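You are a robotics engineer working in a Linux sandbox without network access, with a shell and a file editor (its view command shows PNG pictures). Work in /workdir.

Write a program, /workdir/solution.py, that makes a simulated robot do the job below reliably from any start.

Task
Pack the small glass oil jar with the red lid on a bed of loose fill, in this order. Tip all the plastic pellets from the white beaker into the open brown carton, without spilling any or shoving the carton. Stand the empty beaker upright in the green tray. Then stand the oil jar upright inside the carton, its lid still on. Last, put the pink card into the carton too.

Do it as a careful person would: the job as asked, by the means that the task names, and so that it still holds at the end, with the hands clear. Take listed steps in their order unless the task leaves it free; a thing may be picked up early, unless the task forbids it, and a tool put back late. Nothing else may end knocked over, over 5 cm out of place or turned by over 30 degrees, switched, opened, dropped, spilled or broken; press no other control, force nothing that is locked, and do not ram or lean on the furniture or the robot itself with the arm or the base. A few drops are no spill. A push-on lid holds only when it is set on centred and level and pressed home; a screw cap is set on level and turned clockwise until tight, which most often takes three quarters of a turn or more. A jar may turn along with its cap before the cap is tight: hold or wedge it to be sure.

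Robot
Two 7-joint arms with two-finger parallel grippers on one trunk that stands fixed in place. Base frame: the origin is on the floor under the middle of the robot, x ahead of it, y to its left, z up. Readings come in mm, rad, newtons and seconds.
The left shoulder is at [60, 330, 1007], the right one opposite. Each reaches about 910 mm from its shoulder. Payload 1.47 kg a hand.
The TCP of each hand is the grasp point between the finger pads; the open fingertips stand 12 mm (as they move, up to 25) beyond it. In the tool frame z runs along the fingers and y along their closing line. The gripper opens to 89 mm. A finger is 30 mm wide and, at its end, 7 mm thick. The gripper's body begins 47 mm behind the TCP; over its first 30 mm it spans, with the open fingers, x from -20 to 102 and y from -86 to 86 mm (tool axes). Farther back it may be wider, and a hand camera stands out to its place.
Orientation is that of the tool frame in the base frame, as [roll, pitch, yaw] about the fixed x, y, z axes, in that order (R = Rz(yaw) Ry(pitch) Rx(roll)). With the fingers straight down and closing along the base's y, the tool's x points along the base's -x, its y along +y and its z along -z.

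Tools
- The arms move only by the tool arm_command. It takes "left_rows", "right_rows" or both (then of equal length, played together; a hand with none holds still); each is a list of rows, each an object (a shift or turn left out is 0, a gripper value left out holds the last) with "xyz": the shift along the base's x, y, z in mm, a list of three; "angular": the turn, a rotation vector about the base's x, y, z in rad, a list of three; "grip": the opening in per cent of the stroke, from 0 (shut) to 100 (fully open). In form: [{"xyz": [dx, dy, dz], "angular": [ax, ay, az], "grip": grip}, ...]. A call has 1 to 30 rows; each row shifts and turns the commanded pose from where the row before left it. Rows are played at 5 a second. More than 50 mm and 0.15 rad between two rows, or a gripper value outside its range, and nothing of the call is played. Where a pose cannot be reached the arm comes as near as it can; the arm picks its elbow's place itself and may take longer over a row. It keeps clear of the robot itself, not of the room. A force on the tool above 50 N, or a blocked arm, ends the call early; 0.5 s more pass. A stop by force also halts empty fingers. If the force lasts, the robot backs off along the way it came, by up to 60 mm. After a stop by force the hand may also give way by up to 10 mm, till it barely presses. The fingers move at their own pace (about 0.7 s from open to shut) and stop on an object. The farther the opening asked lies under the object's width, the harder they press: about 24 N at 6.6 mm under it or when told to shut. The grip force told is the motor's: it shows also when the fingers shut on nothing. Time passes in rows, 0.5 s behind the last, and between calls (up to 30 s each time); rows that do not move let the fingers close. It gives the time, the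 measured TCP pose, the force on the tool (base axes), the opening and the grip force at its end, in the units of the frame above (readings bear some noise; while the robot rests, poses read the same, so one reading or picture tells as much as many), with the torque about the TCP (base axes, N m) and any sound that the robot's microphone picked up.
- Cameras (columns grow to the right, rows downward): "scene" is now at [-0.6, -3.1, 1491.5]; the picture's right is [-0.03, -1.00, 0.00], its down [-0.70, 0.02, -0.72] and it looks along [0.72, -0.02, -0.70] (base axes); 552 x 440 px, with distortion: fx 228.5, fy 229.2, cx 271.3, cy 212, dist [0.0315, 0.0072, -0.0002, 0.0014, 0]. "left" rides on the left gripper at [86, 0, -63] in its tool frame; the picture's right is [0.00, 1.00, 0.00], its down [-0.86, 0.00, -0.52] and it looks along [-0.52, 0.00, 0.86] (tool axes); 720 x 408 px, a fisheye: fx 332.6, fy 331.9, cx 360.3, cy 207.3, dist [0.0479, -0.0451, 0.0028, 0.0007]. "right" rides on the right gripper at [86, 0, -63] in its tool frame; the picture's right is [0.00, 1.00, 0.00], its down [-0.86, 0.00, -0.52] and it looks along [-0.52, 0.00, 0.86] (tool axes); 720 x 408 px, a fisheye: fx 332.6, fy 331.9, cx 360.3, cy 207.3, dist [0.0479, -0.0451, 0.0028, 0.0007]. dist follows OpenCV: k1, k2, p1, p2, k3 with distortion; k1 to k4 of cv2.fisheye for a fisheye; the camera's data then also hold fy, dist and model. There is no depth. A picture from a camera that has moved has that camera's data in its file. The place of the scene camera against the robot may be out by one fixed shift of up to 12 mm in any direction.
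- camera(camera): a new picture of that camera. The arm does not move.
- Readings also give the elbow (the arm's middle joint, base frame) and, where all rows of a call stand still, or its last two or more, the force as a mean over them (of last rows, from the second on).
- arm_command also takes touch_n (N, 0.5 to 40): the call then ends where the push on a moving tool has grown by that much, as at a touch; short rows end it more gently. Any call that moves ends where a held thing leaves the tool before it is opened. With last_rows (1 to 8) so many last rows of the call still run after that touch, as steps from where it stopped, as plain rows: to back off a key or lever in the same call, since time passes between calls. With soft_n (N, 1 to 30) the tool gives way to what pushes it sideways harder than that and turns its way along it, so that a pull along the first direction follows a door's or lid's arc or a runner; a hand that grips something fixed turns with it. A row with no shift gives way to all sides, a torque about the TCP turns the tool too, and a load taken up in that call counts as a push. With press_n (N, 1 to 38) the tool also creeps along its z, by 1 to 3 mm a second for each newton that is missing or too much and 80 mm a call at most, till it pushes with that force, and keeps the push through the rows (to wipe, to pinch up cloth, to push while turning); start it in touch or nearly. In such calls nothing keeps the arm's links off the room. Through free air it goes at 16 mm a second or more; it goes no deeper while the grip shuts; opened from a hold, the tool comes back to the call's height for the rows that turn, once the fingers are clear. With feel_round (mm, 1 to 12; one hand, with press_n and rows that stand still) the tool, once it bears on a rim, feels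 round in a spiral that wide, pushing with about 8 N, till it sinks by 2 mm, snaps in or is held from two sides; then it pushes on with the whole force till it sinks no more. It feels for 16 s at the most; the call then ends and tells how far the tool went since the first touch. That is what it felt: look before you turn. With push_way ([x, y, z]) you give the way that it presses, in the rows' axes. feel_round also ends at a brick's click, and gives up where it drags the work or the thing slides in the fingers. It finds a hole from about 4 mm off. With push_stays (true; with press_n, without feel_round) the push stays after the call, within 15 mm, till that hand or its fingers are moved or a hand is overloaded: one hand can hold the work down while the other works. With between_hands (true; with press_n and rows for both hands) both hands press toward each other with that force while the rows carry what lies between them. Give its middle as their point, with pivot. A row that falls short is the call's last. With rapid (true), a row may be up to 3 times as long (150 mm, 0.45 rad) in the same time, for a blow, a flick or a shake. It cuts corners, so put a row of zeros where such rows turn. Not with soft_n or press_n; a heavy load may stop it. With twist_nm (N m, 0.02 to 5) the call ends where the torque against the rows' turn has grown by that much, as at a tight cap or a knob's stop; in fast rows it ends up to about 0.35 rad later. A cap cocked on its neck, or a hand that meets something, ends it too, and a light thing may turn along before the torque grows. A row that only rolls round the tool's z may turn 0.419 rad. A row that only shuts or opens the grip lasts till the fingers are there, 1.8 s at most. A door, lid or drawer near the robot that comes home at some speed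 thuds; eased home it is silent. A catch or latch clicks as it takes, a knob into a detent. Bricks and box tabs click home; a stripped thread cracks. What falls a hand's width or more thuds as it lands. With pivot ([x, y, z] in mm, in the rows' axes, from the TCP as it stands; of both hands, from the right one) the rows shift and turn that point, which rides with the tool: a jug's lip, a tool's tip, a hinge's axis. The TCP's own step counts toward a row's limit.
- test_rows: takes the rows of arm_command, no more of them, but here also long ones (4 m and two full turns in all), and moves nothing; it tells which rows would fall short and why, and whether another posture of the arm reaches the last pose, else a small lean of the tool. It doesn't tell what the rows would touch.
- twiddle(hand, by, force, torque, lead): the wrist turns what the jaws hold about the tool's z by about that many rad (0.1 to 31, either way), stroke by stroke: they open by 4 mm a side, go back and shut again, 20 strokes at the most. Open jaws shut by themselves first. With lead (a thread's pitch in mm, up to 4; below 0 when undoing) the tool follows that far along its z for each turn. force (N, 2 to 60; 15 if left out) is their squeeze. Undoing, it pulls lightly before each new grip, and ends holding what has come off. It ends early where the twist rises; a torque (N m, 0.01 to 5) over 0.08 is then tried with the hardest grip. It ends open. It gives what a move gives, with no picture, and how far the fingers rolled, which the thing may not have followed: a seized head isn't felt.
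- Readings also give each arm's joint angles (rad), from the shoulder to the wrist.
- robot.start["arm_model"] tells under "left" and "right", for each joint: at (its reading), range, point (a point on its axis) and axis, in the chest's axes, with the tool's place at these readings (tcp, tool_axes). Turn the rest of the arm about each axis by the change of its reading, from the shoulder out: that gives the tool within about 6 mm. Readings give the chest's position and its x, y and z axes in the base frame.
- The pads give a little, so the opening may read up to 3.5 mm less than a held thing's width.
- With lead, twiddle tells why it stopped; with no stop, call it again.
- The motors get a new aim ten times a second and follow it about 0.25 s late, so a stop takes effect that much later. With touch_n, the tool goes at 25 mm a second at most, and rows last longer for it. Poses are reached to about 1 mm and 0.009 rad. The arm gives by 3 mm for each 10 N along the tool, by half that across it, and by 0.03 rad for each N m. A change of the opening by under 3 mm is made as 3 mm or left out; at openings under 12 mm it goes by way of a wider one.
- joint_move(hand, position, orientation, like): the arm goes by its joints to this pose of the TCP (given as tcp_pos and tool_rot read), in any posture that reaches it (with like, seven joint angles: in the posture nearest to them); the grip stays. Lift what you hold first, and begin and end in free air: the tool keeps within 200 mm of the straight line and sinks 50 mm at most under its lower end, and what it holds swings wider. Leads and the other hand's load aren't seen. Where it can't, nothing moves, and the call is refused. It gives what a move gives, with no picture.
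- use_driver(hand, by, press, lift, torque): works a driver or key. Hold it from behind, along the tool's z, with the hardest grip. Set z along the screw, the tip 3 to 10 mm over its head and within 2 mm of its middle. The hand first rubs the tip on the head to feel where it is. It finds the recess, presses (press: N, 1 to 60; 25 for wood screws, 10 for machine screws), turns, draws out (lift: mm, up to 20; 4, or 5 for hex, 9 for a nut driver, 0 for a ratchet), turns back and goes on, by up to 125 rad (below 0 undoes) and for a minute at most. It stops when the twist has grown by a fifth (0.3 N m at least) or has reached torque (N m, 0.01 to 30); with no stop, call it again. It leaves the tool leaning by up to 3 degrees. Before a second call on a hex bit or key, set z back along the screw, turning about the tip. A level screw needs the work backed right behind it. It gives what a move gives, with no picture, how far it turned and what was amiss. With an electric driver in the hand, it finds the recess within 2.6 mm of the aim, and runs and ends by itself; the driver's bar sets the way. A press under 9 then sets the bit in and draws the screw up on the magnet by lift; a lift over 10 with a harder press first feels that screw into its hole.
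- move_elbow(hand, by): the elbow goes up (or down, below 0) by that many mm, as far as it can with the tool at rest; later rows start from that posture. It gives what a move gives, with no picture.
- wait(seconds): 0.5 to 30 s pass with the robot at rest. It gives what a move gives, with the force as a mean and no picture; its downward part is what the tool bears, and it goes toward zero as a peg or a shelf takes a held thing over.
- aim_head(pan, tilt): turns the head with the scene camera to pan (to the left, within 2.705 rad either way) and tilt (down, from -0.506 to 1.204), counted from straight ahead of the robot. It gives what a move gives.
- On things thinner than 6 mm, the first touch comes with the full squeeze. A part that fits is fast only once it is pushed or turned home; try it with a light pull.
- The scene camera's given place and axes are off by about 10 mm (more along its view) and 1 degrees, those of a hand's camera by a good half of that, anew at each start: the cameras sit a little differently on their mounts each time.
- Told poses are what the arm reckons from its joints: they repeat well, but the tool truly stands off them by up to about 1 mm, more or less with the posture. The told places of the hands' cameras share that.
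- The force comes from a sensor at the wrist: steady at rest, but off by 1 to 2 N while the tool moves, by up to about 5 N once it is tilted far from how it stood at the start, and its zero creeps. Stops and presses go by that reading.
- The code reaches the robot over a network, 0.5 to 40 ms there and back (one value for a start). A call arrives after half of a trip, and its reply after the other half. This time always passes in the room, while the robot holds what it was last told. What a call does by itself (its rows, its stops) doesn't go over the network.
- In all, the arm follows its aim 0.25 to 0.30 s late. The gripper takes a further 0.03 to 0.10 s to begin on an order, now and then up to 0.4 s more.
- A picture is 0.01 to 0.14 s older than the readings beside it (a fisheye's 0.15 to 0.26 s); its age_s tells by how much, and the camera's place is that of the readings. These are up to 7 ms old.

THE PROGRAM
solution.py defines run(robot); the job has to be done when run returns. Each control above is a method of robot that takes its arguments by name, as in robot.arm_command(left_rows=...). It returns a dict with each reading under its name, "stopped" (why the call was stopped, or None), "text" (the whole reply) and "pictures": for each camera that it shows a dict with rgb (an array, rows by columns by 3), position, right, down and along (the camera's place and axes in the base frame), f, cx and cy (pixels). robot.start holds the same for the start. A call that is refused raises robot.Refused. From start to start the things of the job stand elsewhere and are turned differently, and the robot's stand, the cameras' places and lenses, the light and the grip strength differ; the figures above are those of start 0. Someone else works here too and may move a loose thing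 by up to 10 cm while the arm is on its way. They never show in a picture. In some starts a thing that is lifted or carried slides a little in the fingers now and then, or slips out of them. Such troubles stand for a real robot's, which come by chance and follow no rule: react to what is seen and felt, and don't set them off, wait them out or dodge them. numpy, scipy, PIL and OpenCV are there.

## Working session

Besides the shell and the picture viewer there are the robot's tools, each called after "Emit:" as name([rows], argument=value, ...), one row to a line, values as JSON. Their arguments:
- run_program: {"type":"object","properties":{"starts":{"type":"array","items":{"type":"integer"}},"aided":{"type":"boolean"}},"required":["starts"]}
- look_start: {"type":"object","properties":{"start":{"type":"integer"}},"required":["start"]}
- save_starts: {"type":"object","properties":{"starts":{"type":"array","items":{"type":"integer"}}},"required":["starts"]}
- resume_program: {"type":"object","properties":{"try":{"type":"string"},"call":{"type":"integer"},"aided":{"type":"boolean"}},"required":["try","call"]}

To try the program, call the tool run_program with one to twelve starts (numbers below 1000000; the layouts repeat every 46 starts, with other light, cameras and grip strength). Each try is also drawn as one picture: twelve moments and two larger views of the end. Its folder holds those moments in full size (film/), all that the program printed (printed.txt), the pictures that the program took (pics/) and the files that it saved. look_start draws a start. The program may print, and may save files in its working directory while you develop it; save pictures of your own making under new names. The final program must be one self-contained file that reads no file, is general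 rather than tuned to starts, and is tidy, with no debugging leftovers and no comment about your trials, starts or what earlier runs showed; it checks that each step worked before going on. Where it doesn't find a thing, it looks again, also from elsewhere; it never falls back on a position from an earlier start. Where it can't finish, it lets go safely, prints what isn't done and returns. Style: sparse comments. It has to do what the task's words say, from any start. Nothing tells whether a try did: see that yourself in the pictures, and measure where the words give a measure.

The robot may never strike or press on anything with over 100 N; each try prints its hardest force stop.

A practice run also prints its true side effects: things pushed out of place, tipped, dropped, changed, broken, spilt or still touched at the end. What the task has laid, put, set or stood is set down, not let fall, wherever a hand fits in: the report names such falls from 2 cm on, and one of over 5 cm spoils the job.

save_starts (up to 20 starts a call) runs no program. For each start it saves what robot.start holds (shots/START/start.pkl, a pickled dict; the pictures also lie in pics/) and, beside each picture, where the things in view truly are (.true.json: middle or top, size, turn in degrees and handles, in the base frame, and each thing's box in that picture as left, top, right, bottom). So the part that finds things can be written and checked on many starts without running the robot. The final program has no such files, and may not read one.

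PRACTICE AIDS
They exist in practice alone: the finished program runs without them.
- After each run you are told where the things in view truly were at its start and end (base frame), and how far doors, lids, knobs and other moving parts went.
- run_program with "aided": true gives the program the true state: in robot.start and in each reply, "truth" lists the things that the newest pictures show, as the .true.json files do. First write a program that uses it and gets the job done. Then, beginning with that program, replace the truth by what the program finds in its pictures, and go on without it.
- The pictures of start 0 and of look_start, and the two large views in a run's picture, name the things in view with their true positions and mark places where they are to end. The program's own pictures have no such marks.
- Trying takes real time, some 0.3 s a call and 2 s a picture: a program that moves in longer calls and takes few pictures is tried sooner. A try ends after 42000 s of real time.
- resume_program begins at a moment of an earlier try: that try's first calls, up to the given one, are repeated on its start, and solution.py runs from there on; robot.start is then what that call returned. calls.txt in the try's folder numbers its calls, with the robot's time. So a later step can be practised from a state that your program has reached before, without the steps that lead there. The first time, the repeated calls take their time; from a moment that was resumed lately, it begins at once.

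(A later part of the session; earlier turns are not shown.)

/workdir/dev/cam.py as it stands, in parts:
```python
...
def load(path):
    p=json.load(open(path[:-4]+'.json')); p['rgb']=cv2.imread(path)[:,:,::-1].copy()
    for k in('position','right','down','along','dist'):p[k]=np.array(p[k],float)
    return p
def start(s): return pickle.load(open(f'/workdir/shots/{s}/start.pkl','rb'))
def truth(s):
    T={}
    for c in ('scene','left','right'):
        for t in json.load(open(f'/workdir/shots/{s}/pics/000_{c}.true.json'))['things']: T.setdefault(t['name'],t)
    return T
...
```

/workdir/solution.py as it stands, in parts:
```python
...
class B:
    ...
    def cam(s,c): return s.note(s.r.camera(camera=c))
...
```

View /workdir/dev/o.png

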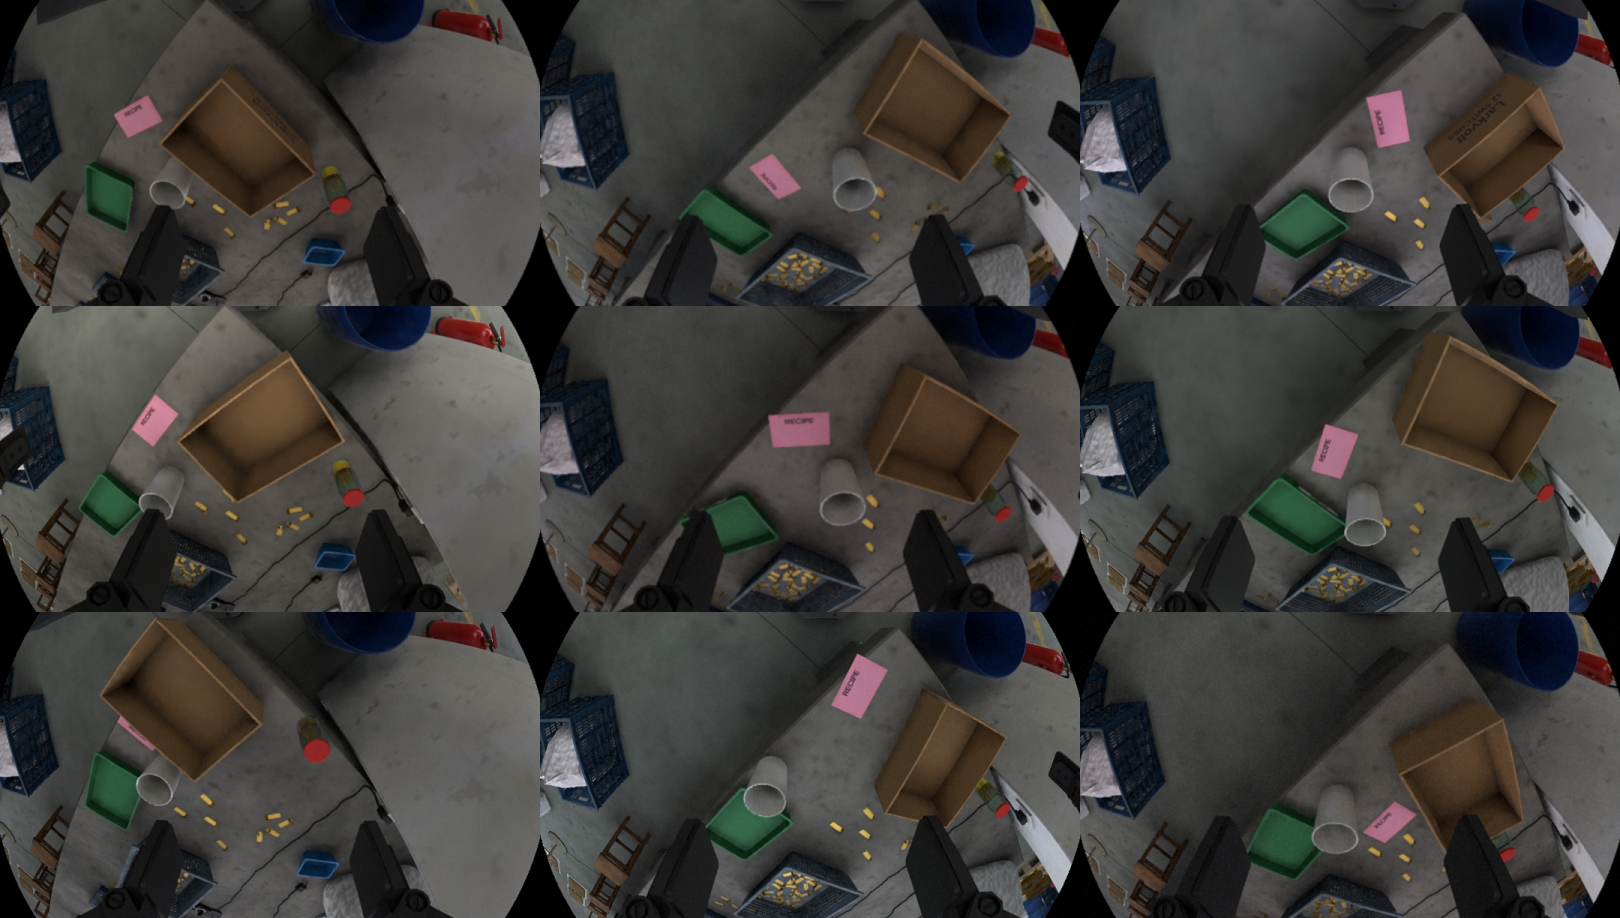

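```bash
mkdir -p /workdir/dev/src; cd /workdir/dev/src; cat > a_head.py <<'E'
"""Pour the pellets into the carton, stand the beaker in the tray, pack the jar and the card."""
from dataclasses import dataclass

import cv2
import numpy as np
from scipy.ndimage import gaussian_filter1d
from scipy.optimize import least_squares
from scipy.spatial.transform import Rotation

# Sizes of the bench and the things, in mm.
BENCH_Z = 720.0
CARTON = np.array([280.0, 200.0, 120.0])
TRAY = np.array([240.0, 170.0, 35.0])
CARD = np.array([127.0, 76.0, 1.5])
FLOOR = 4.0
BEAKER_R, BEAKER_H, RIM_R = 44.0, 130.0, 42.7
JAR_R, JAR_H, LID_R, LID_H = 28.0, 133.0, 25.5, 8.0

UP = np.array([0.0, 0.0, 1.0])
DEG = np.pi / 180


class Trouble(Exception):
    """A step did not go as planned."""


def heading(yaw):
    yaw = np.asarray(yaw, float)
    return np.stack([np.cos(yaw), np.sin(yaw), 0 * yaw], -1)


def turn(vector):
    return Rotation.from_rotvec(vector).as_matrix()


def turn_between(first, second):
    return Rotation.from_matrix(second @ np.swapaxes(first, -1, -2)).as_rotvec()


def level(point, z):
    point = np.array(point, float)
    point[..., 2] = z
    return point


def norm(vector):
    return np.linalg.norm(vector, axis=-1)


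def wrap(angle, period=2 * np.pi):
    return (angle + period / 2) % period - period / 2


@dataclass
class Place:
    """Where a thing stands: the middle of its foot and the heading of its long side."""
    pos: np.ndarray
    yaw: float = 0.0

    def local(self, points):
        return (points - self.pos) @ turn(UP * self.yaw)

    def world(self, points):
        return np.asarray(points, float) @ turn(UP * self.yaw).T + self.pos


E
cat > b_vision.py <<'E'
# ---------------------------------------------------------------- seeing

class View:
    """One picture with its camera's geometry and white-balanced colours."""

    def __init__(self, picture, white=None):
        self.rgb = picture["rgb"]
        self.fisheye = picture["model"] == "fisheye"
        self.dist = np.array(picture["dist"], float)
        self.K = np.array([[picture["f"], 0, picture["cx"]], [0, picture["fy"], picture["cy"]], [0, 0, 1]])
        self.told_pos = np.array(picture["position"], float)
        axes = np.stack([picture["right"], picture["down"], picture["along"]], 1)
        self.told_axes = Rotation.from_matrix(axes).as_matrix()
        self.mount(np.zeros(6))
        smooth = cv2.GaussianBlur(self.rgb.astype(np.float32), (0, 0), 0.9) + 3
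        self.white = np.median(smooth[smooth.min(2) > 25], 0) if white is None else white
        log = np.log(smooth / self.white)
        self.red, self.blue = log[..., 0] - log[..., 1], log[..., 2] - log[..., 1]
        self.light = np.log((smooth / self.white).mean(2))

    def mount(self, error):
        """Apply the camera's mounting error: a shift and a turn in its own axes."""
        self.pos = self.told_pos + self.told_axes @ error[:3]
        self.axes = self.told_axes @ turn(error[3:])

    def pixels(self, points):
        x, y, z = np.moveaxis((points - self.pos) @ self.axes, -1, 0)
        k = self.dist
        if self.fisheye:
            off = np.hypot(x, y) + 1e-9
            angle = np.arctan2(off, z)
            gain = angle * np.polyval([k[3], k[2], k[1], k[0], 1], angle ** 2) / off
            u, v, seen = x * gain, y * gain, angle < 1.03
        else:
            a, b = x / np.maximum(z, 1), y / np.maximum(z, 1)
            rr = a * a + b * b
            gain = np.polyval([k[4], k[1], k[0], 1], rr)
            u = a * gain + 2 * k[2] * a * b + k[3] * (rr + 2 * a * a)
            v = b * gain + 2 * k[3] * a * b + k[2] * (rr + 2 * b * b)
            seen = z > 1
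        uv = np.stack([u * self.K[0, 0] + self.K[0, 2], v * self.K[1, 1] + self.K[1, 2]], -1)
        return np.where(seen[..., None], uv, -1e3)

    def own_rays(self, uv):
        undistort = cv2.fisheye.undistortPoints if self.fisheye else cv2.undistortPoints
        flat = undistort(np.asarray(uv, float).reshape(-1, 1, 2), self.K, self.dist).reshape(-1, 2)
        rays = np.c_[flat, np.ones(len(flat))]
        return rays / norm(rays)[:, None]

    def on_plane(self, uv, z):
        rays = self.own_rays(uv) @ self.axes.T
        return self.pos + rays * (z - self.pos[2]) / np.minimum(rays[:, 2:], -0.02)

    def read(self, image, uv):
        """Values of an image at pixel places; NaN outside it."""
        uv = uv.astype(np.float32)
        return cv2.remap(image.astype(np.float32), uv[..., 0], uv[..., 1], cv2.INTER_LINEAR,
                         borderMode=cv2.BORDER_CONSTANT, borderValue=np.nan)

    def sample(self, image, points):
        return self.read(image, self.pixels(points))

    def grain(self, point):
        """The size of a pixel at that point, in mm."""
        return norm(point - self.pos) / self.K[0, 0]

    def mask(self, colour):
        red, blue = self.red, self.blue
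        if colour == "pink":
            found = (red > 0.2) & (red < 0.65) & (blue > 0.1) & (blue > 0.25 * red) & (blue < red + 0.02)
        elif colour == "green":
            found = (red < -0.3) & (blue < -0.12) & (blue > red)
        elif colour == "red":
            found = (red > 0.62) & (abs(blue) < 0.28)
        else:
            found = (red > 0.1) & (red < 0.55) & (blue < -0.16) & (blue > -0.3 - 1.2 * red)
        found = cv2.morphologyEx(found.astype(np.uint8), cv2.MORPH_OPEN, np.ones((3, 3)))
        return cv2.morphologyEx(found, cv2.MORPH_CLOSE, np.ones((3, 3)))


def grid(place, xs, ys):
    x, y = np.meshgrid(xs, ys, indexing="ij")
    return place.world(np.stack([x, y, 0 * x], -1))


def slab(length, width, z, cut=0.0):
    """The corners of a level rectangle, cut off by so much."""
    corners = [(length / 2 - a, width / 2 - b) for a, b in ((cut, 0), (0, cut))][:1 + (cut > 0)]
    return np.array([(i * x, j * y, z) for x, y in corners for i in (-1, 1) for j in (-1, 1)])


def circle(radius, count, z=0.0):
    return heading(np.arange(count) * 2 * np.pi / count) * radius + UP * z


SOLIDS = {
    "carton": ("brown", np.vstack([slab(*CARTON[:2], 0), slab(*CARTON)])),
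    "tray": ("green", np.vstack([slab(*(TRAY[:2] - 22), 0, 8), slab(*TRAY, 10)])),
    "card": ("pink", slab(*CARD)),
    "jar": ("red", np.vstack([circle(LID_R, 16, JAR_H - LID_H), circle(LID_R, 16, JAR_H)])),
}


def outline(view, points, z):
    """The outline that these points show to the camera, cast on a level plane."""
    cast = view.pos + (points - view.pos) * ((z - view.pos[2]) / (points[:, 2:] - view.pos[2]))
    return cast[cv2.convexHull(cast[:, :2].astype(np.float32), returnPoints=False).ravel(), :2]


def outside(polygon, points):
    edges = np.roll(polygon, -1, 0) - polygon
    normals = edges[:, ::-1] * (1, -1) / norm(edges)[:, None]
    return (points @ normals.T - (polygon * normals).sum(1)).max(1)


def find_solid(view, name, allowed, foot=BENCH_Z, least=0.6):
    """Fit a thing's outline to the patches of its colour; None unless enough of the outline shows."""
    colour, shape = SOLIDS[name]
    z = foot + shape[:, 2].mean()
    contours, _ = cv2.findContours(view.mask(colour), cv2.RETR_EXTERNAL, cv2.CHAIN_APPROX_NONE)
    best, best_share = None, least
    for contour in sorted(contours, key=len, reverse=True)[:12]:
        edge = view.on_plane(contour[::1 + len(contour) // 400, 0], z)
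        middle = level(edge.mean(0), foot)
        if len(edge) < 15 or not allowed(middle):
            continue
        expected = cv2.contourArea(outline(view, shape + middle, z).astype(np.float32))
        if not 0.35 < cv2.contourArea(edge[:, :2].astype(np.float32)) / expected < 1.5:
            continue
        grain = view.grain(edge) * np.sqrt(norm(edge - view.pos) / (view.pos[2] - z))

        def misfit(u):
            off = outside(outline(view, Place(level(u, foot), u[2]).world(shape), z), edge[:, :2]) / grain + 0.5
            return np.where(off > 0, off / np.sqrt(1 + abs(off) / 4), off / np.sqrt(1 + off ** 2 / 3))

        yaws = [0.0] if name == "jar" else np.arange(6) * 30 * DEG
        fits = [least_squares(misfit, level(middle, yaw), x_scale=(1, 1, 0.01), max_nfev=40) for yaw in yaws]
        u = min(fits, key=lambda fit: fit.cost).x
        place = Place(level(u, foot), wrap(u[2], np.pi))
        polygon = outline(view, place.world(shape), z)
        closed = np.vstack([polygon, polygon[:1]])
        run = np.r_[0, np.cumsum(norm(np.diff(closed, axis=0)))]
        marks = np.stack([np.interp(np.linspace(0, run[-1], 100), run, c) for c in closed.T], 1)
        gaps = norm(marks[:, None] - edge[None, :, :2])
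        share = np.mean((gaps < 2 * grain + 0.015 * np.ptp(shape[:, 0])).any(1))
        if share > best_share and allowed(place.pos):
            best, best_share = place, share
    return best


def find_rim(view, middle, span, allowed):
    """Search a level square about that point for the beaker's bright rim."""
    grain = view.grain(middle)
    step = max(1.0, 0.6 * grain)
    gap = max(4.0, 2.4 * grain)
    pad = int((RIM_R + gap) / step) + 2
    count = int(span / step)
    ticks = np.arange(-count - pad, count + pad + 1) * step
    points = grid(Place(middle), ticks, ticks)
    light = view.sample(view.light, points)

    def shifted(offset):
        i, j = np.rint(offset[:2] / step).astype(int) + pad
        return light[i:i + 2 * count + 1, j:j + 2 * count + 1]

    score = 0
    for way in circle(1, 40):
        ridge = shifted(way * RIM_R) - np.maximum(shifted(way * (RIM_R - gap)), shifted(way * (RIM_R + gap)))
        score = score + np.nan_to_num(np.clip(ridge, -0.06, 0.1)) / 40
    points = points[pad:-pad, pad:-pad]
    score = np.where(allowed(points), score, -1)
    return points.reshape(-1, 3)[score.argmax()], score.max()


def fit_rim(view, middle, reach=5.0):
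    """Refine the middle of a level rim in all three directions; None if too little of it shows."""
    ways = circle(1, 90)
    for span in (reach, 2.5, 2.0):
        ring = middle + RIM_R * ways
        uv = view.pixels(ring)
        along = view.pixels(ring + np.cross(UP, ways) * 0.5) - uv
        normal = along[:, ::-1] * (1, -1) / (norm(along)[:, None] + 1e-9)
        scale = max(1.0, 1.0 / view.grain(middle))
        ticks = np.arange(-(span + 4) * scale, (span + 4) * scale + 0.01, 0.5)
        lines = view.read(view.light, uv[:, None] + normal[:, None] * ticks[:, None])
        lines = gaussian_filter1d(lines, scale, axis=1)
        gap = int(6 * scale)
        ridge = np.nan_to_num(lines[:, gap:-gap] - np.maximum(lines[:, :-2 * gap], lines[:, 2 * gap:]), nan=-1)
        good = ridge.max(1) > 0.03
        if good.mean() < 0.45:
            return None
        seen = (uv + normal * ticks[gap + ridge.argmax(1), None])[good]

        def misfit(u):
            off = ((view.pixels(u + RIM_R * ways[good]) - seen) * normal[good]).sum(1) / scale
            return np.r_[off, (u[2] - middle[2]) / 10]

        fit = least_squares(misfit, middle, loss="cauchy", f_scale=0.6)
        middle = fit.x
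    return middle if np.sum(abs(fit.fun) < 1) > 0.5 * len(ways) else None


def find_edge(view, line, along, across, tilts):
    """The straight fall from the bench's bright top to its side, near a line with the top on its left."""
    best = (-1.0, line)
    for tilt in tilts:
        trial = Place(line.pos, line.yaw + tilt)
        light = view.sample(view.light, grid(trial, along, across))
        plain = view.sample(np.hypot(view.red, view.blue), grid(trial, along, across)) < 0.16
        gap = max(1, int(round(1.5 * view.grain(line.pos) / (across[1] - across[0]))))
        rise = np.where(plain[:, 2 * gap:] & plain[:, :-2 * gap], light[:, 2 * gap:] - light[:, :-2 * gap], 0)
        score = np.tanh(np.nan_to_num(rise) / 0.2).mean(0) * np.sqrt(np.nan_to_num(np.exp(light)).mean(0)[2 * gap:])
        if score.max() > best[0]:
            best = (score.max(), Place(trial.world([0, across[gap + score.argmax()], 0]), trial.yaw))
    return best


def find_bench(view):
    """The bench's near corner; its x runs along the front edge and its y along the pillar's side."""
    ahead = Place(np.array([500.0, -150.0, BENCH_Z]), -45 * DEG)
    front_score, front = find_edge(view, ahead, np.arange(-250, 450, 6), np.arange(-200, 200, 2),
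                                   np.arange(-15, 15.1, 0.5) * DEG)
    side = Place(front.world([-320, 0, 0]), front.yaw - np.pi / 2)
    side_score, side = find_edge(view, side, np.arange(-300, -10, 4), np.arange(-200, 200, 2), [0])
    return Place(side.pos, front.yaw) if min(front_score, side_score) > 0.15 else None


E
cd ..; cat > build.sh <<'E'
#!/bin/bash
cd /workdir/dev; cat src/[a-y]_*.py > lib.py
if [ -n "$1" ]; then cat lib.py "$@" > ../solution.py; else cp lib.py ../solution.py; fi
E
chmod +x build.sh; cat src/*.py > lib.py
cat > t7.py <<'E'
from lib import *;import cam,time,sys
np.set_printoptions(precision=1,suppress=True,linewidth=200)
N={'carton':'packing carton','tray':'tray','card':'lot card','jar':'oil jar','beaker':'pellet beaker'}
E={};t0=time.time()
for s in range(52):
    d=cam.start(s);T=cam.truth(s)
    V={c:View(p) for c,p in d['pictures'].items()}
    b=find_bench(V['scene'])
    if b is None: print(s,'no bench');continue
    def allowed(p):
        l=b.local(p);return (l[...,0]>0)&(l[...,0]<1100)&(l[...,1]>-30)&(l[...,1]<750)
    out=f'{s} bench {b.pos[:2]} {b.yaw/DEG:.1f} |'
    for n in N:
        out+=' '+n+' '+str(b.local(np.array(T[N[n]]['centre']))[:2].round().astype(int))
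        for c,v in V.items():
            if n=='beaker':
                m,sc=find_rim(v,b.world([450,250,BEAKER_H]),420,allowed)
                e=norm((m-T[N[n]]['centre'])[:2]);E.setdefault(('rimscore',c,e<30),[]).append(sc)
                f=fit_rim(v,m);pl=None if f is None else Place(f)
                if f is not None: E.setdefault(('rimz',c,e<30),[]).append(f[2])
            else: pl=find_solid(v,n,allowed)
            if pl is None: E.setdefault((n,c,'miss'),[]).append(s);continue
            E.setdefault((n,c,'e'),[]).append(norm((pl.pos-T[N[n]]['centre'])[:2]))
            if n in('carton','tray','card'):E.setdefault((n,c,'yaw'),[]).append(abs(wrap(pl.yaw-T[N[n]]['yaw']*DEG,np.pi))/DEG)
    print(out)
for k,v in sorted(E.items(),key=str):
    print(k,len(v),v if k[2]=='miss' else np.round(np.percentile(v,[0,10,50,90,100]),3).tolist())
print(time.time()-t0)
E
python3 t7.py
```

```text
0 bench [218.6 100.3] -45.0 | carton [184 226] tray [718 109] card [479  47] jar [196 477] beaker [452 168]
1 bench [227.  173.4] -45.5 | carton [146 195] tray [694  99] card [331  70] jar [221 504] beaker [411 211]
2 bench [211.8  43.4] -45.5 | carton [198 269] tray [737 107] card [439 101] jar [ 66 530] beaker [477 204]
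3 bench [206.3  63.3] -45.5 | carton [190 270] tray [686 100] card [354  39] jar [109 518] beaker [384 216]
4 bench [231.3 147. ] -45.0 | carton [131 213] tray [768 112] card [534 114] jar [ 33 532] beaker [368 208]
5 bench [229.4  68.3] -44.5 | carton [180 112] tray [671 122] card [442  89] jar [176 539] beaker [400 234]
6 bench [184.3  56.9] -43.0 | carton [144 172] tray [843  86] card [377  72] jar [100 407] beaker [521  93]
7 bench [198.2 111.4] -45.5 | carton [120 252] tray [715 116] card [488  79] jar [173 464] beaker [427 198]
8 bench [228.5  87.6] -45.0 | carton [135 287] tray [691 150] card [292  82] jar [150 504] beaker [430  98]
9 bench [221.5   0.3] -44.5 | carton [144 214] tray [772 120] card [414  83] jar [178 566] beaker [476 235]
10 bench [238.2  28.7] -44.5 | carton [152 234] tray [721  62] card [346  37] jar [103 483] beaker [461 169]
11 bench [230.4  87.7] -46.5 | carton [188 290] tray [646 146] card [317  83] jar [ 34 497] beaker [417 245]
12 bench [250.6  42.3] -42.0 | carton [128 158] tray [639 110] card [429  71] jar [183 491] beaker [471 201]
13 bench [164.8  91.8] -45.0 | carton [139 195] tray [798 149] card [434  89] jar [229 444] beaker [366 232]
14 bench [260.3  50.9] -44.0 | carton [174 152] tray [659 118] card [369  58] jar [161 541] beaker [446 197]
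15 bench [239.8 155.5] -45.0 | carton [161 150] tray [757  89] card [404  67] jar [201 524] beaker [541 114]
16 bench [277.   65.5] -45.5 | carton [171 169] tray [724 100] card [450  46] jar [164 421] beaker [439 167]
17 bench [209.8  81.4] -46.0 | carton [149 247] tray [729 104] card [376  45] jar [116 522] beaker [392 185]
18 bench [214.3 175.6] -44.5 | carton [147 204] tray [749 125] card [469  63] jar [193 573] beaker [357 238]
19 bench [227.1  97.5] -45.0 | carton [101 201] tray [768  95] card [294 164] jar [ 66 439] beaker [410 166]
20 bench [218.9 112.3] -46.0 | carton [110 169] tray [740 112] card [404  68] jar [218 574] beaker [313 233]
21 bench [261.8  43.9] -44.0 | carton [141 253] tray [660 142] card [441  79] jar [115 534] beaker [420 216]
22 bench [220.2 105.2] -46.0 | carton [127 264] tray [694 111] card [419 228] jar [168 537] beaker [468  61]
23 bench [268.1 124.4] -45.0 | carton [147 230] tray [628 123] card [318  73] jar [220 477] beaker [466  46]
24 bench [210.6  41.9] -43.5 | carton [177 284] tray [723  65] card [241  51] jar [161 458] beaker [457  68]
25 bench [227.7 100.8] -44.5 | carton [129 161] tray [642 112] card [430  49] jar [ 96 435] beaker [471 190]
26 bench [232.7 106. ] -45.0 | carton [130 211] tray [664  80] card [381  69] jar [102 460] beaker [369 225]
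27 bench [255.6  77.7] -44.0 | carton [212 321] tray [768  82] card [237  59] jar [ 85 546] beaker [586 112]
28 bench [226.4  87.6] -43.5 | carton [160 225] tray [802  60] card [360 155] jar [174 506] beaker [545 135]
29 bench [252.7  80.5] -44.0 | carton [140 179] tray [736 115] card [361 238] jar [156 508] beaker [410  92]
30 bench [222.8 110.2] -45.0 | carton [144 325] tray [681 103] card [386  66] jar [205 547] beaker [459 189]
31 bench [241.8 109.4] -44.5 | carton [115 187] tray [728 100] card [361  74] jar [215 523] beaker [393 219]
32 bench [203.7  52.7] -44.0 | carton [176 138] tray [616 111] card [374  65] jar [ 64 511] beaker [368 188]
33 bench [201.7  84.4] -43.0 | carton [181 141] tray [591 113] card [340  86] jar [ 60 399] beaker [372 207]
34 bench [202.3  98.7] -45.5 | carton [153 286] tray [757  84] card [303  56] jar [132 566] beaker [512 127]
35 bench [259.9 133.6] -44.5 | carton [160 169] tray [754  96] card [359 123] jar [218 411] beaker [474  81]
36 bench [159.7  89.5] -46.5 | carton [185 247] tray [713 118] card [492  70] jar [209 482] beaker [400 261]
37 bench [219.3  44.1] -46.5 | carton [145 160] tray [805 121] card [385  53] jar [100 427] beaker [485 201]
38 bench [241.2  80.5] -45.0 | carton [136 202] tray [706 123] card [428  47] jar [101 406] beaker [421 190]
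39 bench [255.2 119.5] -46.5 | carton [161 262] tray [734 108] card [485  81] jar [ 53 507] beaker [231  60]
40 bench [284.1  66.9] -45.5 | carton [128 270] tray [705  92] card [158  70] jar [186 479] beaker [441  81]
41 bench [271.3 148.7] -44.0 | carton [157 276] tray [670  75] card [182  23] jar [ 85 513] beaker [474  19]
42 bench [188.2  83.5] -44.5 | carton [153 209] tray [667  50] card [346  55] jar [159 418] beaker [455  92]
43 bench [210.8 129.3] -44.0 | carton [162 243] tray [694  80] card [467  42] jar [236 396] beaker [426 173]
44 bench [211.   72.3] -44.5 | carton [136 193] tray [658 108] card [322  47] jar [211 437] beaker [425 134]
45 bench [316.9  86. ] -44.5 | carton [156 229] tray [611  92] card [368 243] jar [174 458] beaker [399  91]
46 bench [220.  104.6] -45.0 | carton [186 222] tray [720 105] card [481  43] jar [198 473] beaker [454 164]
47 bench [227.  164.9] -45.5 | carton [140 201] tray [688 105] card [325  76] jar [215 510] beaker [405 217]
48 bench [231.5  37.6] -45.5 | carton [180 259] tray [719  97] card [421  91] jar [ 48 520] beaker [459 194]
49 bench [199.5  48.4] -44.0 | carton [192 280] tray [683  98] card [349  45] jar [117 531] beaker [384 221]
50 bench [254.  164.6] -44.5 | carton [129 184] tray [766  77] card [532  81] jar [ 34 503] beaker [366 177]
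51 bench [210.5  65.6] -44.0 | carton [192 125] tray [683 131] card [454 100] jar [193 552] beaker [414 246]
('beaker', 'left', 'e') 42 [0.62, 1.91, 7.631, 15.147, 44.523]
('beaker', 'left', 'miss') 10 [2, 9, 12, 14, 15, 16, 21, 30, 34, 37]
('beaker', 'right', 'e') 52 [0.287, 2.685, 9.64, 14.891, 20.227]
('beaker', 'scene', 'e') 52 [2.227, 8.284, 20.779, 65.682, 79.885]
('card', 'left', 'e') 47 [1.322, 3.259, 7.482, 12.667, 18.547]
('card', 'left', 'miss') 5 [1, 32, 33, 35, 45]
('card', 'left', 'yaw') 47 [0.026, 0.089, 0.436, 1.33, 1.913]
('card', 'right', 'e') 52 [0.937, 2.456, 6.666, 11.235, 15.93]
('card', 'right', 'yaw') 52 [0.001, 0.069, 0.398, 0.876, 1.203]
('card', 'scene', 'e') 51 [2.025, 7.936, 17.442, 26.659, 34.456]
('card', 'scene', 'miss') 1 [33]
('card', 'scene', 'yaw') 51 [0.014, 0.171, 0.846, 1.991, 4.151]
('carton', 'left', 'e') 48 [0.52, 1.984, 6.206, 9.258, 14.453]
('carton', 'left', 'miss') 4 [34, 35, 39, 45]
('carton', 'left', 'yaw') 48 [0.02, 0.065, 0.321, 0.979, 2.284]
('carton', 'right', 'e') 46 [0.641, 2.36, 8.042, 12.385, 18.917]
('carton', 'right', 'miss') 6 [9, 15, 23, 32, 42, 51]
('carton', 'right', 'yaw') 46 [0.031, 0.106, 0.453, 1.099, 2.677]
('carton', 'scene', 'e') 52 [2.585, 7.608, 15.366, 23.518, 31.61]
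('carton', 'scene', 'yaw') 52 [0.02, 0.255, 0.692, 1.995, 5.18]
('jar', 'left', 'e') 44 [3.098, 3.814, 7.315, 13.012, 28.115]
('jar', 'left', 'miss') 8 [2, 17, 21, 27, 32, 34, 39, 50]
('jar', 'right', 'e') 52 [1.13, 5.505, 11.668, 26.132, 50.267]
('jar', 'scene', 'e') 36 [2.353, 8.687, 16.841, 28.842, 42.424]
('jar', 'scene', 'miss') 16 [1, 9, 14, 15, 18, 20, 21, 23, 27, 28, 29, 30, 34, 39, 45, 50]
('rimscore', 'left', np.False_) 5 [0.006, 0.006, 0.007, 0.01, 0.01]
('rimscore', 'left', np.True_) 47 [0.012, 0.02, 0.056, 0.085, 0.097]
('rimscore', 'right', np.True_) 52 [0.016, 0.037, 0.076, 0.09, 0.098]
('rimscore', 'scene', np.False_) 7 [0.021, 0.026, 0.035, 0.068, 0.074]
('rimscore', 'scene', np.True_) 45 [0.02, 0.045, 0.063, 0.073, 0.08]
('rimz', 'left', np.True_) 42 [815.761, 838.003, 850.36, 860.801, 869.247]
('rimz', 'right', np.True_) 52 [827.732, 838.672, 851.624, 863.564, 866.79]
('rimz', 'scene', np.False_) 7 [744.353, 765.181, 797.648, 826.128, 847.409]
('rimz', 'scene', np.True_) 45 [754.376, 790.742, 838.843, 854.174, 867.165]
('tray', 'left', 'e') 44 [1.858, 4.517, 13.602, 24.092, 42.964]
('tray', 'left', 'miss') 8 [4, 12, 18, 23, 25, 27, 35, 45]
('tray', 'left', 'yaw') 44 [0.007, 0.142, 0.716, 1.794, 2.595]
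('tray', 'right', 'e') 49 [1.016, 4.501, 9.403, 17.605, 23.256]
('tray', 'right', 'miss') 3 [6, 9, 22]
('tray', 'right', 'yaw') 49 [0.0, 0.09, 0.607, 1.781, 3.111]
('tray', 'scene', 'e') 43 [5.692, 10.702, 23.352, 38.808, 50.664]
('tray', 'scene', 'miss') 9 [6, 9, 10, 14, 21, 29, 31, 35, 37]
('tray', 'scene', 'yaw') 43 [0.024, 0.228, 0.814, 1.836, 2.346]
55.41876816749573
```

```bash
cd /workdir/dev/src; cat > c_plan.py <<'E'
# ---------------------------------------------------------------- planning

@dataclass
class Key:
    """A pose of the tool on a path, and what may come close on the way to it."""
    pos: np.ndarray
    rot: np.ndarray
    width: float = 89.0
    load: np.ndarray = None
    skip: tuple = ()
    touching: bool = False


@dataclass
class Route:
    keys: list
    cost: float = 0.0


def tool(yaw, pitch, roll=0.0):
    """A tool heading so, pitched down so; at roll 0 the camera is on top and the jaws close level."""
    flat = np.array([[0.0, 0, 1], [0, -1, 0], [1, 0, 0]])
    return turn(UP * yaw) @ turn([0, pitch, 0]) @ flat @ turn(UP * roll)


def tip_length(width):
    """How far the fingertips stand beyond the TCP at this opening."""
    return np.sqrt(55 ** 2 - (width / 2 - 8.6) ** 2) - 30


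def hand_balls(width, touching):
    """Balls (x, y, z, radius) that cover the hand, in its own axes."""
    half, tip = width / 2, tip_length(width)
    pairs = [(0, half + 12, tip - 41, 16), (0, half + 26, tip - 61, 16), (0, half / 2 + 30, -74, 19),
             (0, 19, -73, 25), (0, 14, -102, 40)]
    if not touching:
        pairs += [(x, half + 4, tip - back, 7) for x in (-8, 8) for back in (6, 20)]
    singles = [(84, 0, -68, 23), (70, 0, -100, 14), (56, 0, -128, 14), (0, 0, -137, 45), (0, 0, -177, 44),
               (0, 0, -217, 46), (0, 0, -257, 48)]
    return np.array([(x, side * y, z, r) for x, y, z, r in pairs for side in (-1, 1)] + singles, float)


def box(place, size, hollow=False):
    """The distance from an upright box that stands at this place, or from its walls alone."""
    def distance(points):
        local = place.local(points)
        over = abs(local[..., :2]) - np.asarray(size[:2]) / 2
        flat = norm(np.maximum(over, 0)) + np.minimum(over.max(-1), 0)
        return prism(abs(flat + 3) - 3 if hollow else flat, local[..., 2] - size[2])
    return distance


def post(foot, radius, height):
    return lambda points: prism(norm(points[..., :2] - foot[:2]) - radius, points[..., 2] - foot[2] - height)


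def cloud(balls):
    return lambda points: np.min([norm(points - ball[:3]) - ball[3] for ball in balls], 0)


def prism(flat, above):
    return np.hypot(np.maximum(flat, 0), np.maximum(above, 0)) + np.minimum(np.maximum(flat, above), 0)


class Arm:
    """The kinematics of one arm, worked for many postures at once."""

    def __init__(self, start, hand):
        model = start["arm_model"][hand]
        chest, origin = np.array(start["chest axes"]).T, np.array(start["chest position"])
        self.at = np.array(model["at"])
        self.low, self.high = np.array(model["range"]).T
        self.points = np.array(model["point"]) @ chest.T + origin
        self.axes = np.array(model["axis"]) @ chest.T
        self.axes /= norm(self.axes)[:, None]
        self.cross = np.cross(np.eye(3), self.axes[:, None])
        self.tcp = chest @ model["tcp"] + origin
        self.rot = Rotation.from_matrix(chest @ np.array(model["tool_axes"]).T).as_matrix()
        self.outward = np.sign((self.points[4] - self.points[3]) @ self.axes[4])

    def links(self, q):
        rot, shift = np.tile(np.eye(3), (len(q), 1, 1)), np.zeros((len(q), 3))
        points, axes = [], []
        for point, axis, cross, angle in zip(self.points, self.axes, self.cross, (q - self.at).T[..., None, None]):
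            points.append(rot @ point + shift)
            axes.append(rot @ axis)
            rot = rot @ (np.eye(3) + np.sin(angle) * cross + (1 - np.cos(angle)) * (cross @ cross))
            shift = points[-1] - rot @ point
        return rot @ self.tcp + shift, rot @ self.rot, np.stack(points, 1), np.stack(axes, 1)

    def solve(self, q, pos, rot, rounds):
        """Go to the poses by the least joint motion, as the arm does; also tells which were reached."""
        for left in range(rounds, -1, -1):
            now_pos, now_rot, points, axes = self.links(q)
            error = np.c_[(pos - now_pos) / 300, turn_between(now_rot, rot)]
            if not left:
                return q, norm(error) < 0.004
            rates = np.concatenate([np.cross(axes, now_pos[:, None] - points) / 300, axes], 2)
            damping = (1e-4 + 0.02 * norm(error) ** 2)[:, None, None] * np.eye(6)
            step = (rates @ np.linalg.solve(rates.swapaxes(1, 2) @ rates + damping, error[..., None]))[..., 0]
            q = np.clip(q + step / np.maximum(1, norm(step) / 0.8)[:, None], self.low, self.high)

    def balls(self, q, key):
        pos, rot, points, axes = self.links(q)
        own = hand_balls(key.width, key.touching)
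        own = own if key.load is None else np.vstack([own, key.load])
        wrist, back, side = points[:, 5], -self.outward * axes[:, 4], axes[:, 5]
        arm = [(wrist, 50), (wrist + 55 * side, 48), (wrist + 55 * side + 70 * back, 45), (points[:, 3], 105)]
        arm += [(wrist + length * back, 55) for length in (140, 210, 280)]
        centres = np.concatenate([pos[:, None] + own[:, :3] @ rot.swapaxes(1, 2), np.stack([c for c, _ in arm], 1)], 1)
        return centres, np.r_[own[:, 3], [radius for _, radius in arm]]

    def clearance(self, q, key, room):
        centres, radii = self.balls(q, key)
        return np.min([(distance(centres) - radii).min(1) for name, distance in room.items() if name not in key.skip], 0)

    def strain(self, q, key, room):
        """How near postures come to the joints' limits, a stretched elbow and the room; 1 is too near."""
        margin = np.minimum(q - self.low, self.high - q).min(1)
        return np.stack([(0.5 - margin) / 0.33, (0.9 - q[:, 3]) / 0.38, (28 - self.clearance(q, key, room)) / 26], 1)

    def trace(self, q, routes, room):
        """Follow each posture's route; gives the end postures and the costs, infinite where it fails."""
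        q, worst, alive = q.copy(), np.zeros((len(q), 4)), np.ones(len(q), bool)
        for index, key in enumerate(routes[0].keys):
            pos, rot, _, _ = self.links(q)
            shift = np.array([route.keys[index].pos for route in routes]) - pos
            spin = turn_between(rot, np.array([route.keys[index].rot for route in routes]))
            length = np.maximum(norm(shift) / 30, norm(spin) / 0.15)
            count = np.maximum(1, np.ceil(length))
            for step in range(1, int(count.max()) + 1):
                now = alive & (count >= step)
                if now.any():
                    part = (step / count[now])[:, None]
                    new, reached = self.solve(q[now], pos[now] + shift[now] * part, turn(spin[now] * part) @ rot[now], 2)
                    rush = (abs(new - q[now]).max(1) - 0.2) / 0.25
                    worst[now] = np.maximum(worst[now], np.c_[self.strain(new, key, room), rush])
                    q[now] = new
                    alive[now] = reached & (worst[now].max(1) < 1)
        return q, np.where(alive, worst ** 2 @ (1, 1, 3, 1) + [route.cost for route in routes], np.inf)

    def plan(self, stages, room, now, free, rng):
        """Choose one route of each stage, and if free, the posture in which to begin the first."""
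        first = stages[0]
        if free:
            tries = max(12, 1800 // len(first))
            routes = [route for route in first for _ in range(tries)]
            seeds = rng.uniform((-2.2, -1.5, -2.4, 0.8, -2.6, -1.2, -2.6), (2.6, 1.5, 2.4, 2.7, 2.6, 2.4, 2.6),
                                (len(routes), 7))
            seeds[::tries] = now
            starts, reached = self.solve(seeds, np.array([route.keys[0].pos for route in routes]),
                                         np.array([route.keys[0].rot for route in routes]), 16)
            spent = np.where(reached, 0.04 * abs(starts - now).max(1) + 0.02 * norm(starts - now), np.inf)
            beam = [(cost, q, q, [route]) for cost, q, route in zip(spent, starts, routes) if cost < np.inf]
        else:
            beam = [(0.0, now, now, [route]) for route in first]
        for index in range(len(stages)):
            if index:
                beam = [(cost, start, q, done + [route]) for cost, start, q, done in beam for route in stages[index]]
            if not beam:
                return None
            ends, costs = self.trace(np.array([b[2] for b in beam]), [b[3][-1] for b in beam], room)
            ranked = sorted(((b[0] + cost, b[1], q, b[3]) for b, q, cost in zip(beam, ends, costs) if cost < np.inf),
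                            key=lambda b: b[0])
            beam = []
            for entry in ranked:
                if len(beam) < 60 and all(norm(entry[2] - kept[2]) > 0.35 for kept in beam):
                    beam.append(entry)
        return beam[0] if beam else None

    def swing(self, start, goal, key, room, rng):
        """Postures to pass, joint by joint, from one posture to another through free air; None if none is found."""
        part = np.linspace(0, 1, 24)[:, None]
        least = min(25, self.clearance(np.array([start, goal]), key, room).min() - 3)
        for spread in (0.0, 0.3, 0.6, 1.0, 1.4):
            noise = rng.normal(0, spread, (250 if spread else 1, 1, 7)) + rng.normal(0, spread / 3, (250 if spread else 1, 2, 7))
            vias = np.clip(start + (goal - start) * [[0.3], [0.7]] + noise, self.low + 0.3, self.high - 0.3)
            if not spread:
                vias = (start + (goal - start) * [[0.3], [0.7]])[None]
            ends = np.concatenate([np.tile(start, (len(vias), 1, 1)), vias, np.tile(goal, (len(vias), 1, 1))], 1)
            paths = (ends[:, :-1, None] + np.diff(ends, axis=1)[:, :, None] * part).reshape(len(vias), -1, 7)
            gaps = self.clearance(paths.reshape(-1, 7), key, room).reshape(len(vias), -1)
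            lengths = np.where(gaps.min(1) > least, norm(np.diff(ends, axis=1)).sum(1), np.inf)
            if lengths.min() < np.inf:
                best = lengths.argmin()
                return [goal] if not spread else list(ends[best, 1:])
        return None


E
cd ..; cat src/[a-y]_*.py > lib.py; cat > t8.py <<'E'
from lib import *;import cam,re
d=cam.start(0);arms={h:Arm(d,h) for h in('left','right')}
ims=[]
for f,qs in (('004_start0/pics/009_scene',dict(right=[0.274,0.583,-0.368,2.484,2.318,1.539,-2.927],left=[0.953,-0.356,-0.29,1.878,-0.099,1.606,-2.466])),
   ('005_start0/pics/021_left',dict(right=[2.826,-0.995,-2.201,1.822,1.197,1.075,-0.201])),
   ('008_start0/pics/010_scene',dict(left=[0.278,-1,0.016,2.601,0.016,1.1,-2.012])),
   ('008_start0/pics/014_scene',dict(right=[-0.436,0.286,0.433,2.204,2.503,0.609,-2.482]))):
    try: p=cam.load(f'../runs/{f}.png')
    except Exception as e: print(e);continue
    v=View(p);im=cv2.resize(p['rgb'][:,:,::-1],None,fx=1.6,fy=1.6)
    for h,q in qs.items():
        c,r=arms[h].balls(np.array([q]),Key(0,0))
        for cc,rr in zip(c[0],r):
            n=cc-v.pos;n/=norm(n);a=np.cross(n,[1,0,0]);a/=norm(a);b=np.cross(n,a)
            ring=cc+circle(rr,24)@np.array([a,b,n]);uv=v.pixels(ring)
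            if uv.min()>-900: cv2.polylines(im,[(uv*1.6).astype(np.int32)],True,(0,0,255),1)
    o=np.zeros((704,884,3),np.uint8);o[:min(704,im.shape[0])]=im[:704,:884];ims.append(o)
cv2.imwrite('o.png',cam.grid(ims,2))
E
ls ../runs/008_start0/pics | grep png; python3 t8.py
```

```text
000_left.png
000_right.png
000_scene.png
006_scene.png
008_scene.png
010_scene.png
015_scene.png
022_scene.pngTraceback (most recent call last):
  File "/workdir/dev/t8.py", line 17, in <module>
    o=np.zeros((704,884,3),np.uint8);o[:min(704,im.shape[0])]=im[:704,:884];ims.append(o)
                                     ~^^^^^^^^^^^^^^^^^^^^^^^
ValueError: could not broadcast input array from shape (704,883,3) into shape (704,884,3)
```

```bash
cd /workdir/dev; sed -i 's/014_scene/015_scene/; s/884/880/g' t8.py; python3 t8.py
```

```text
(no output)
```

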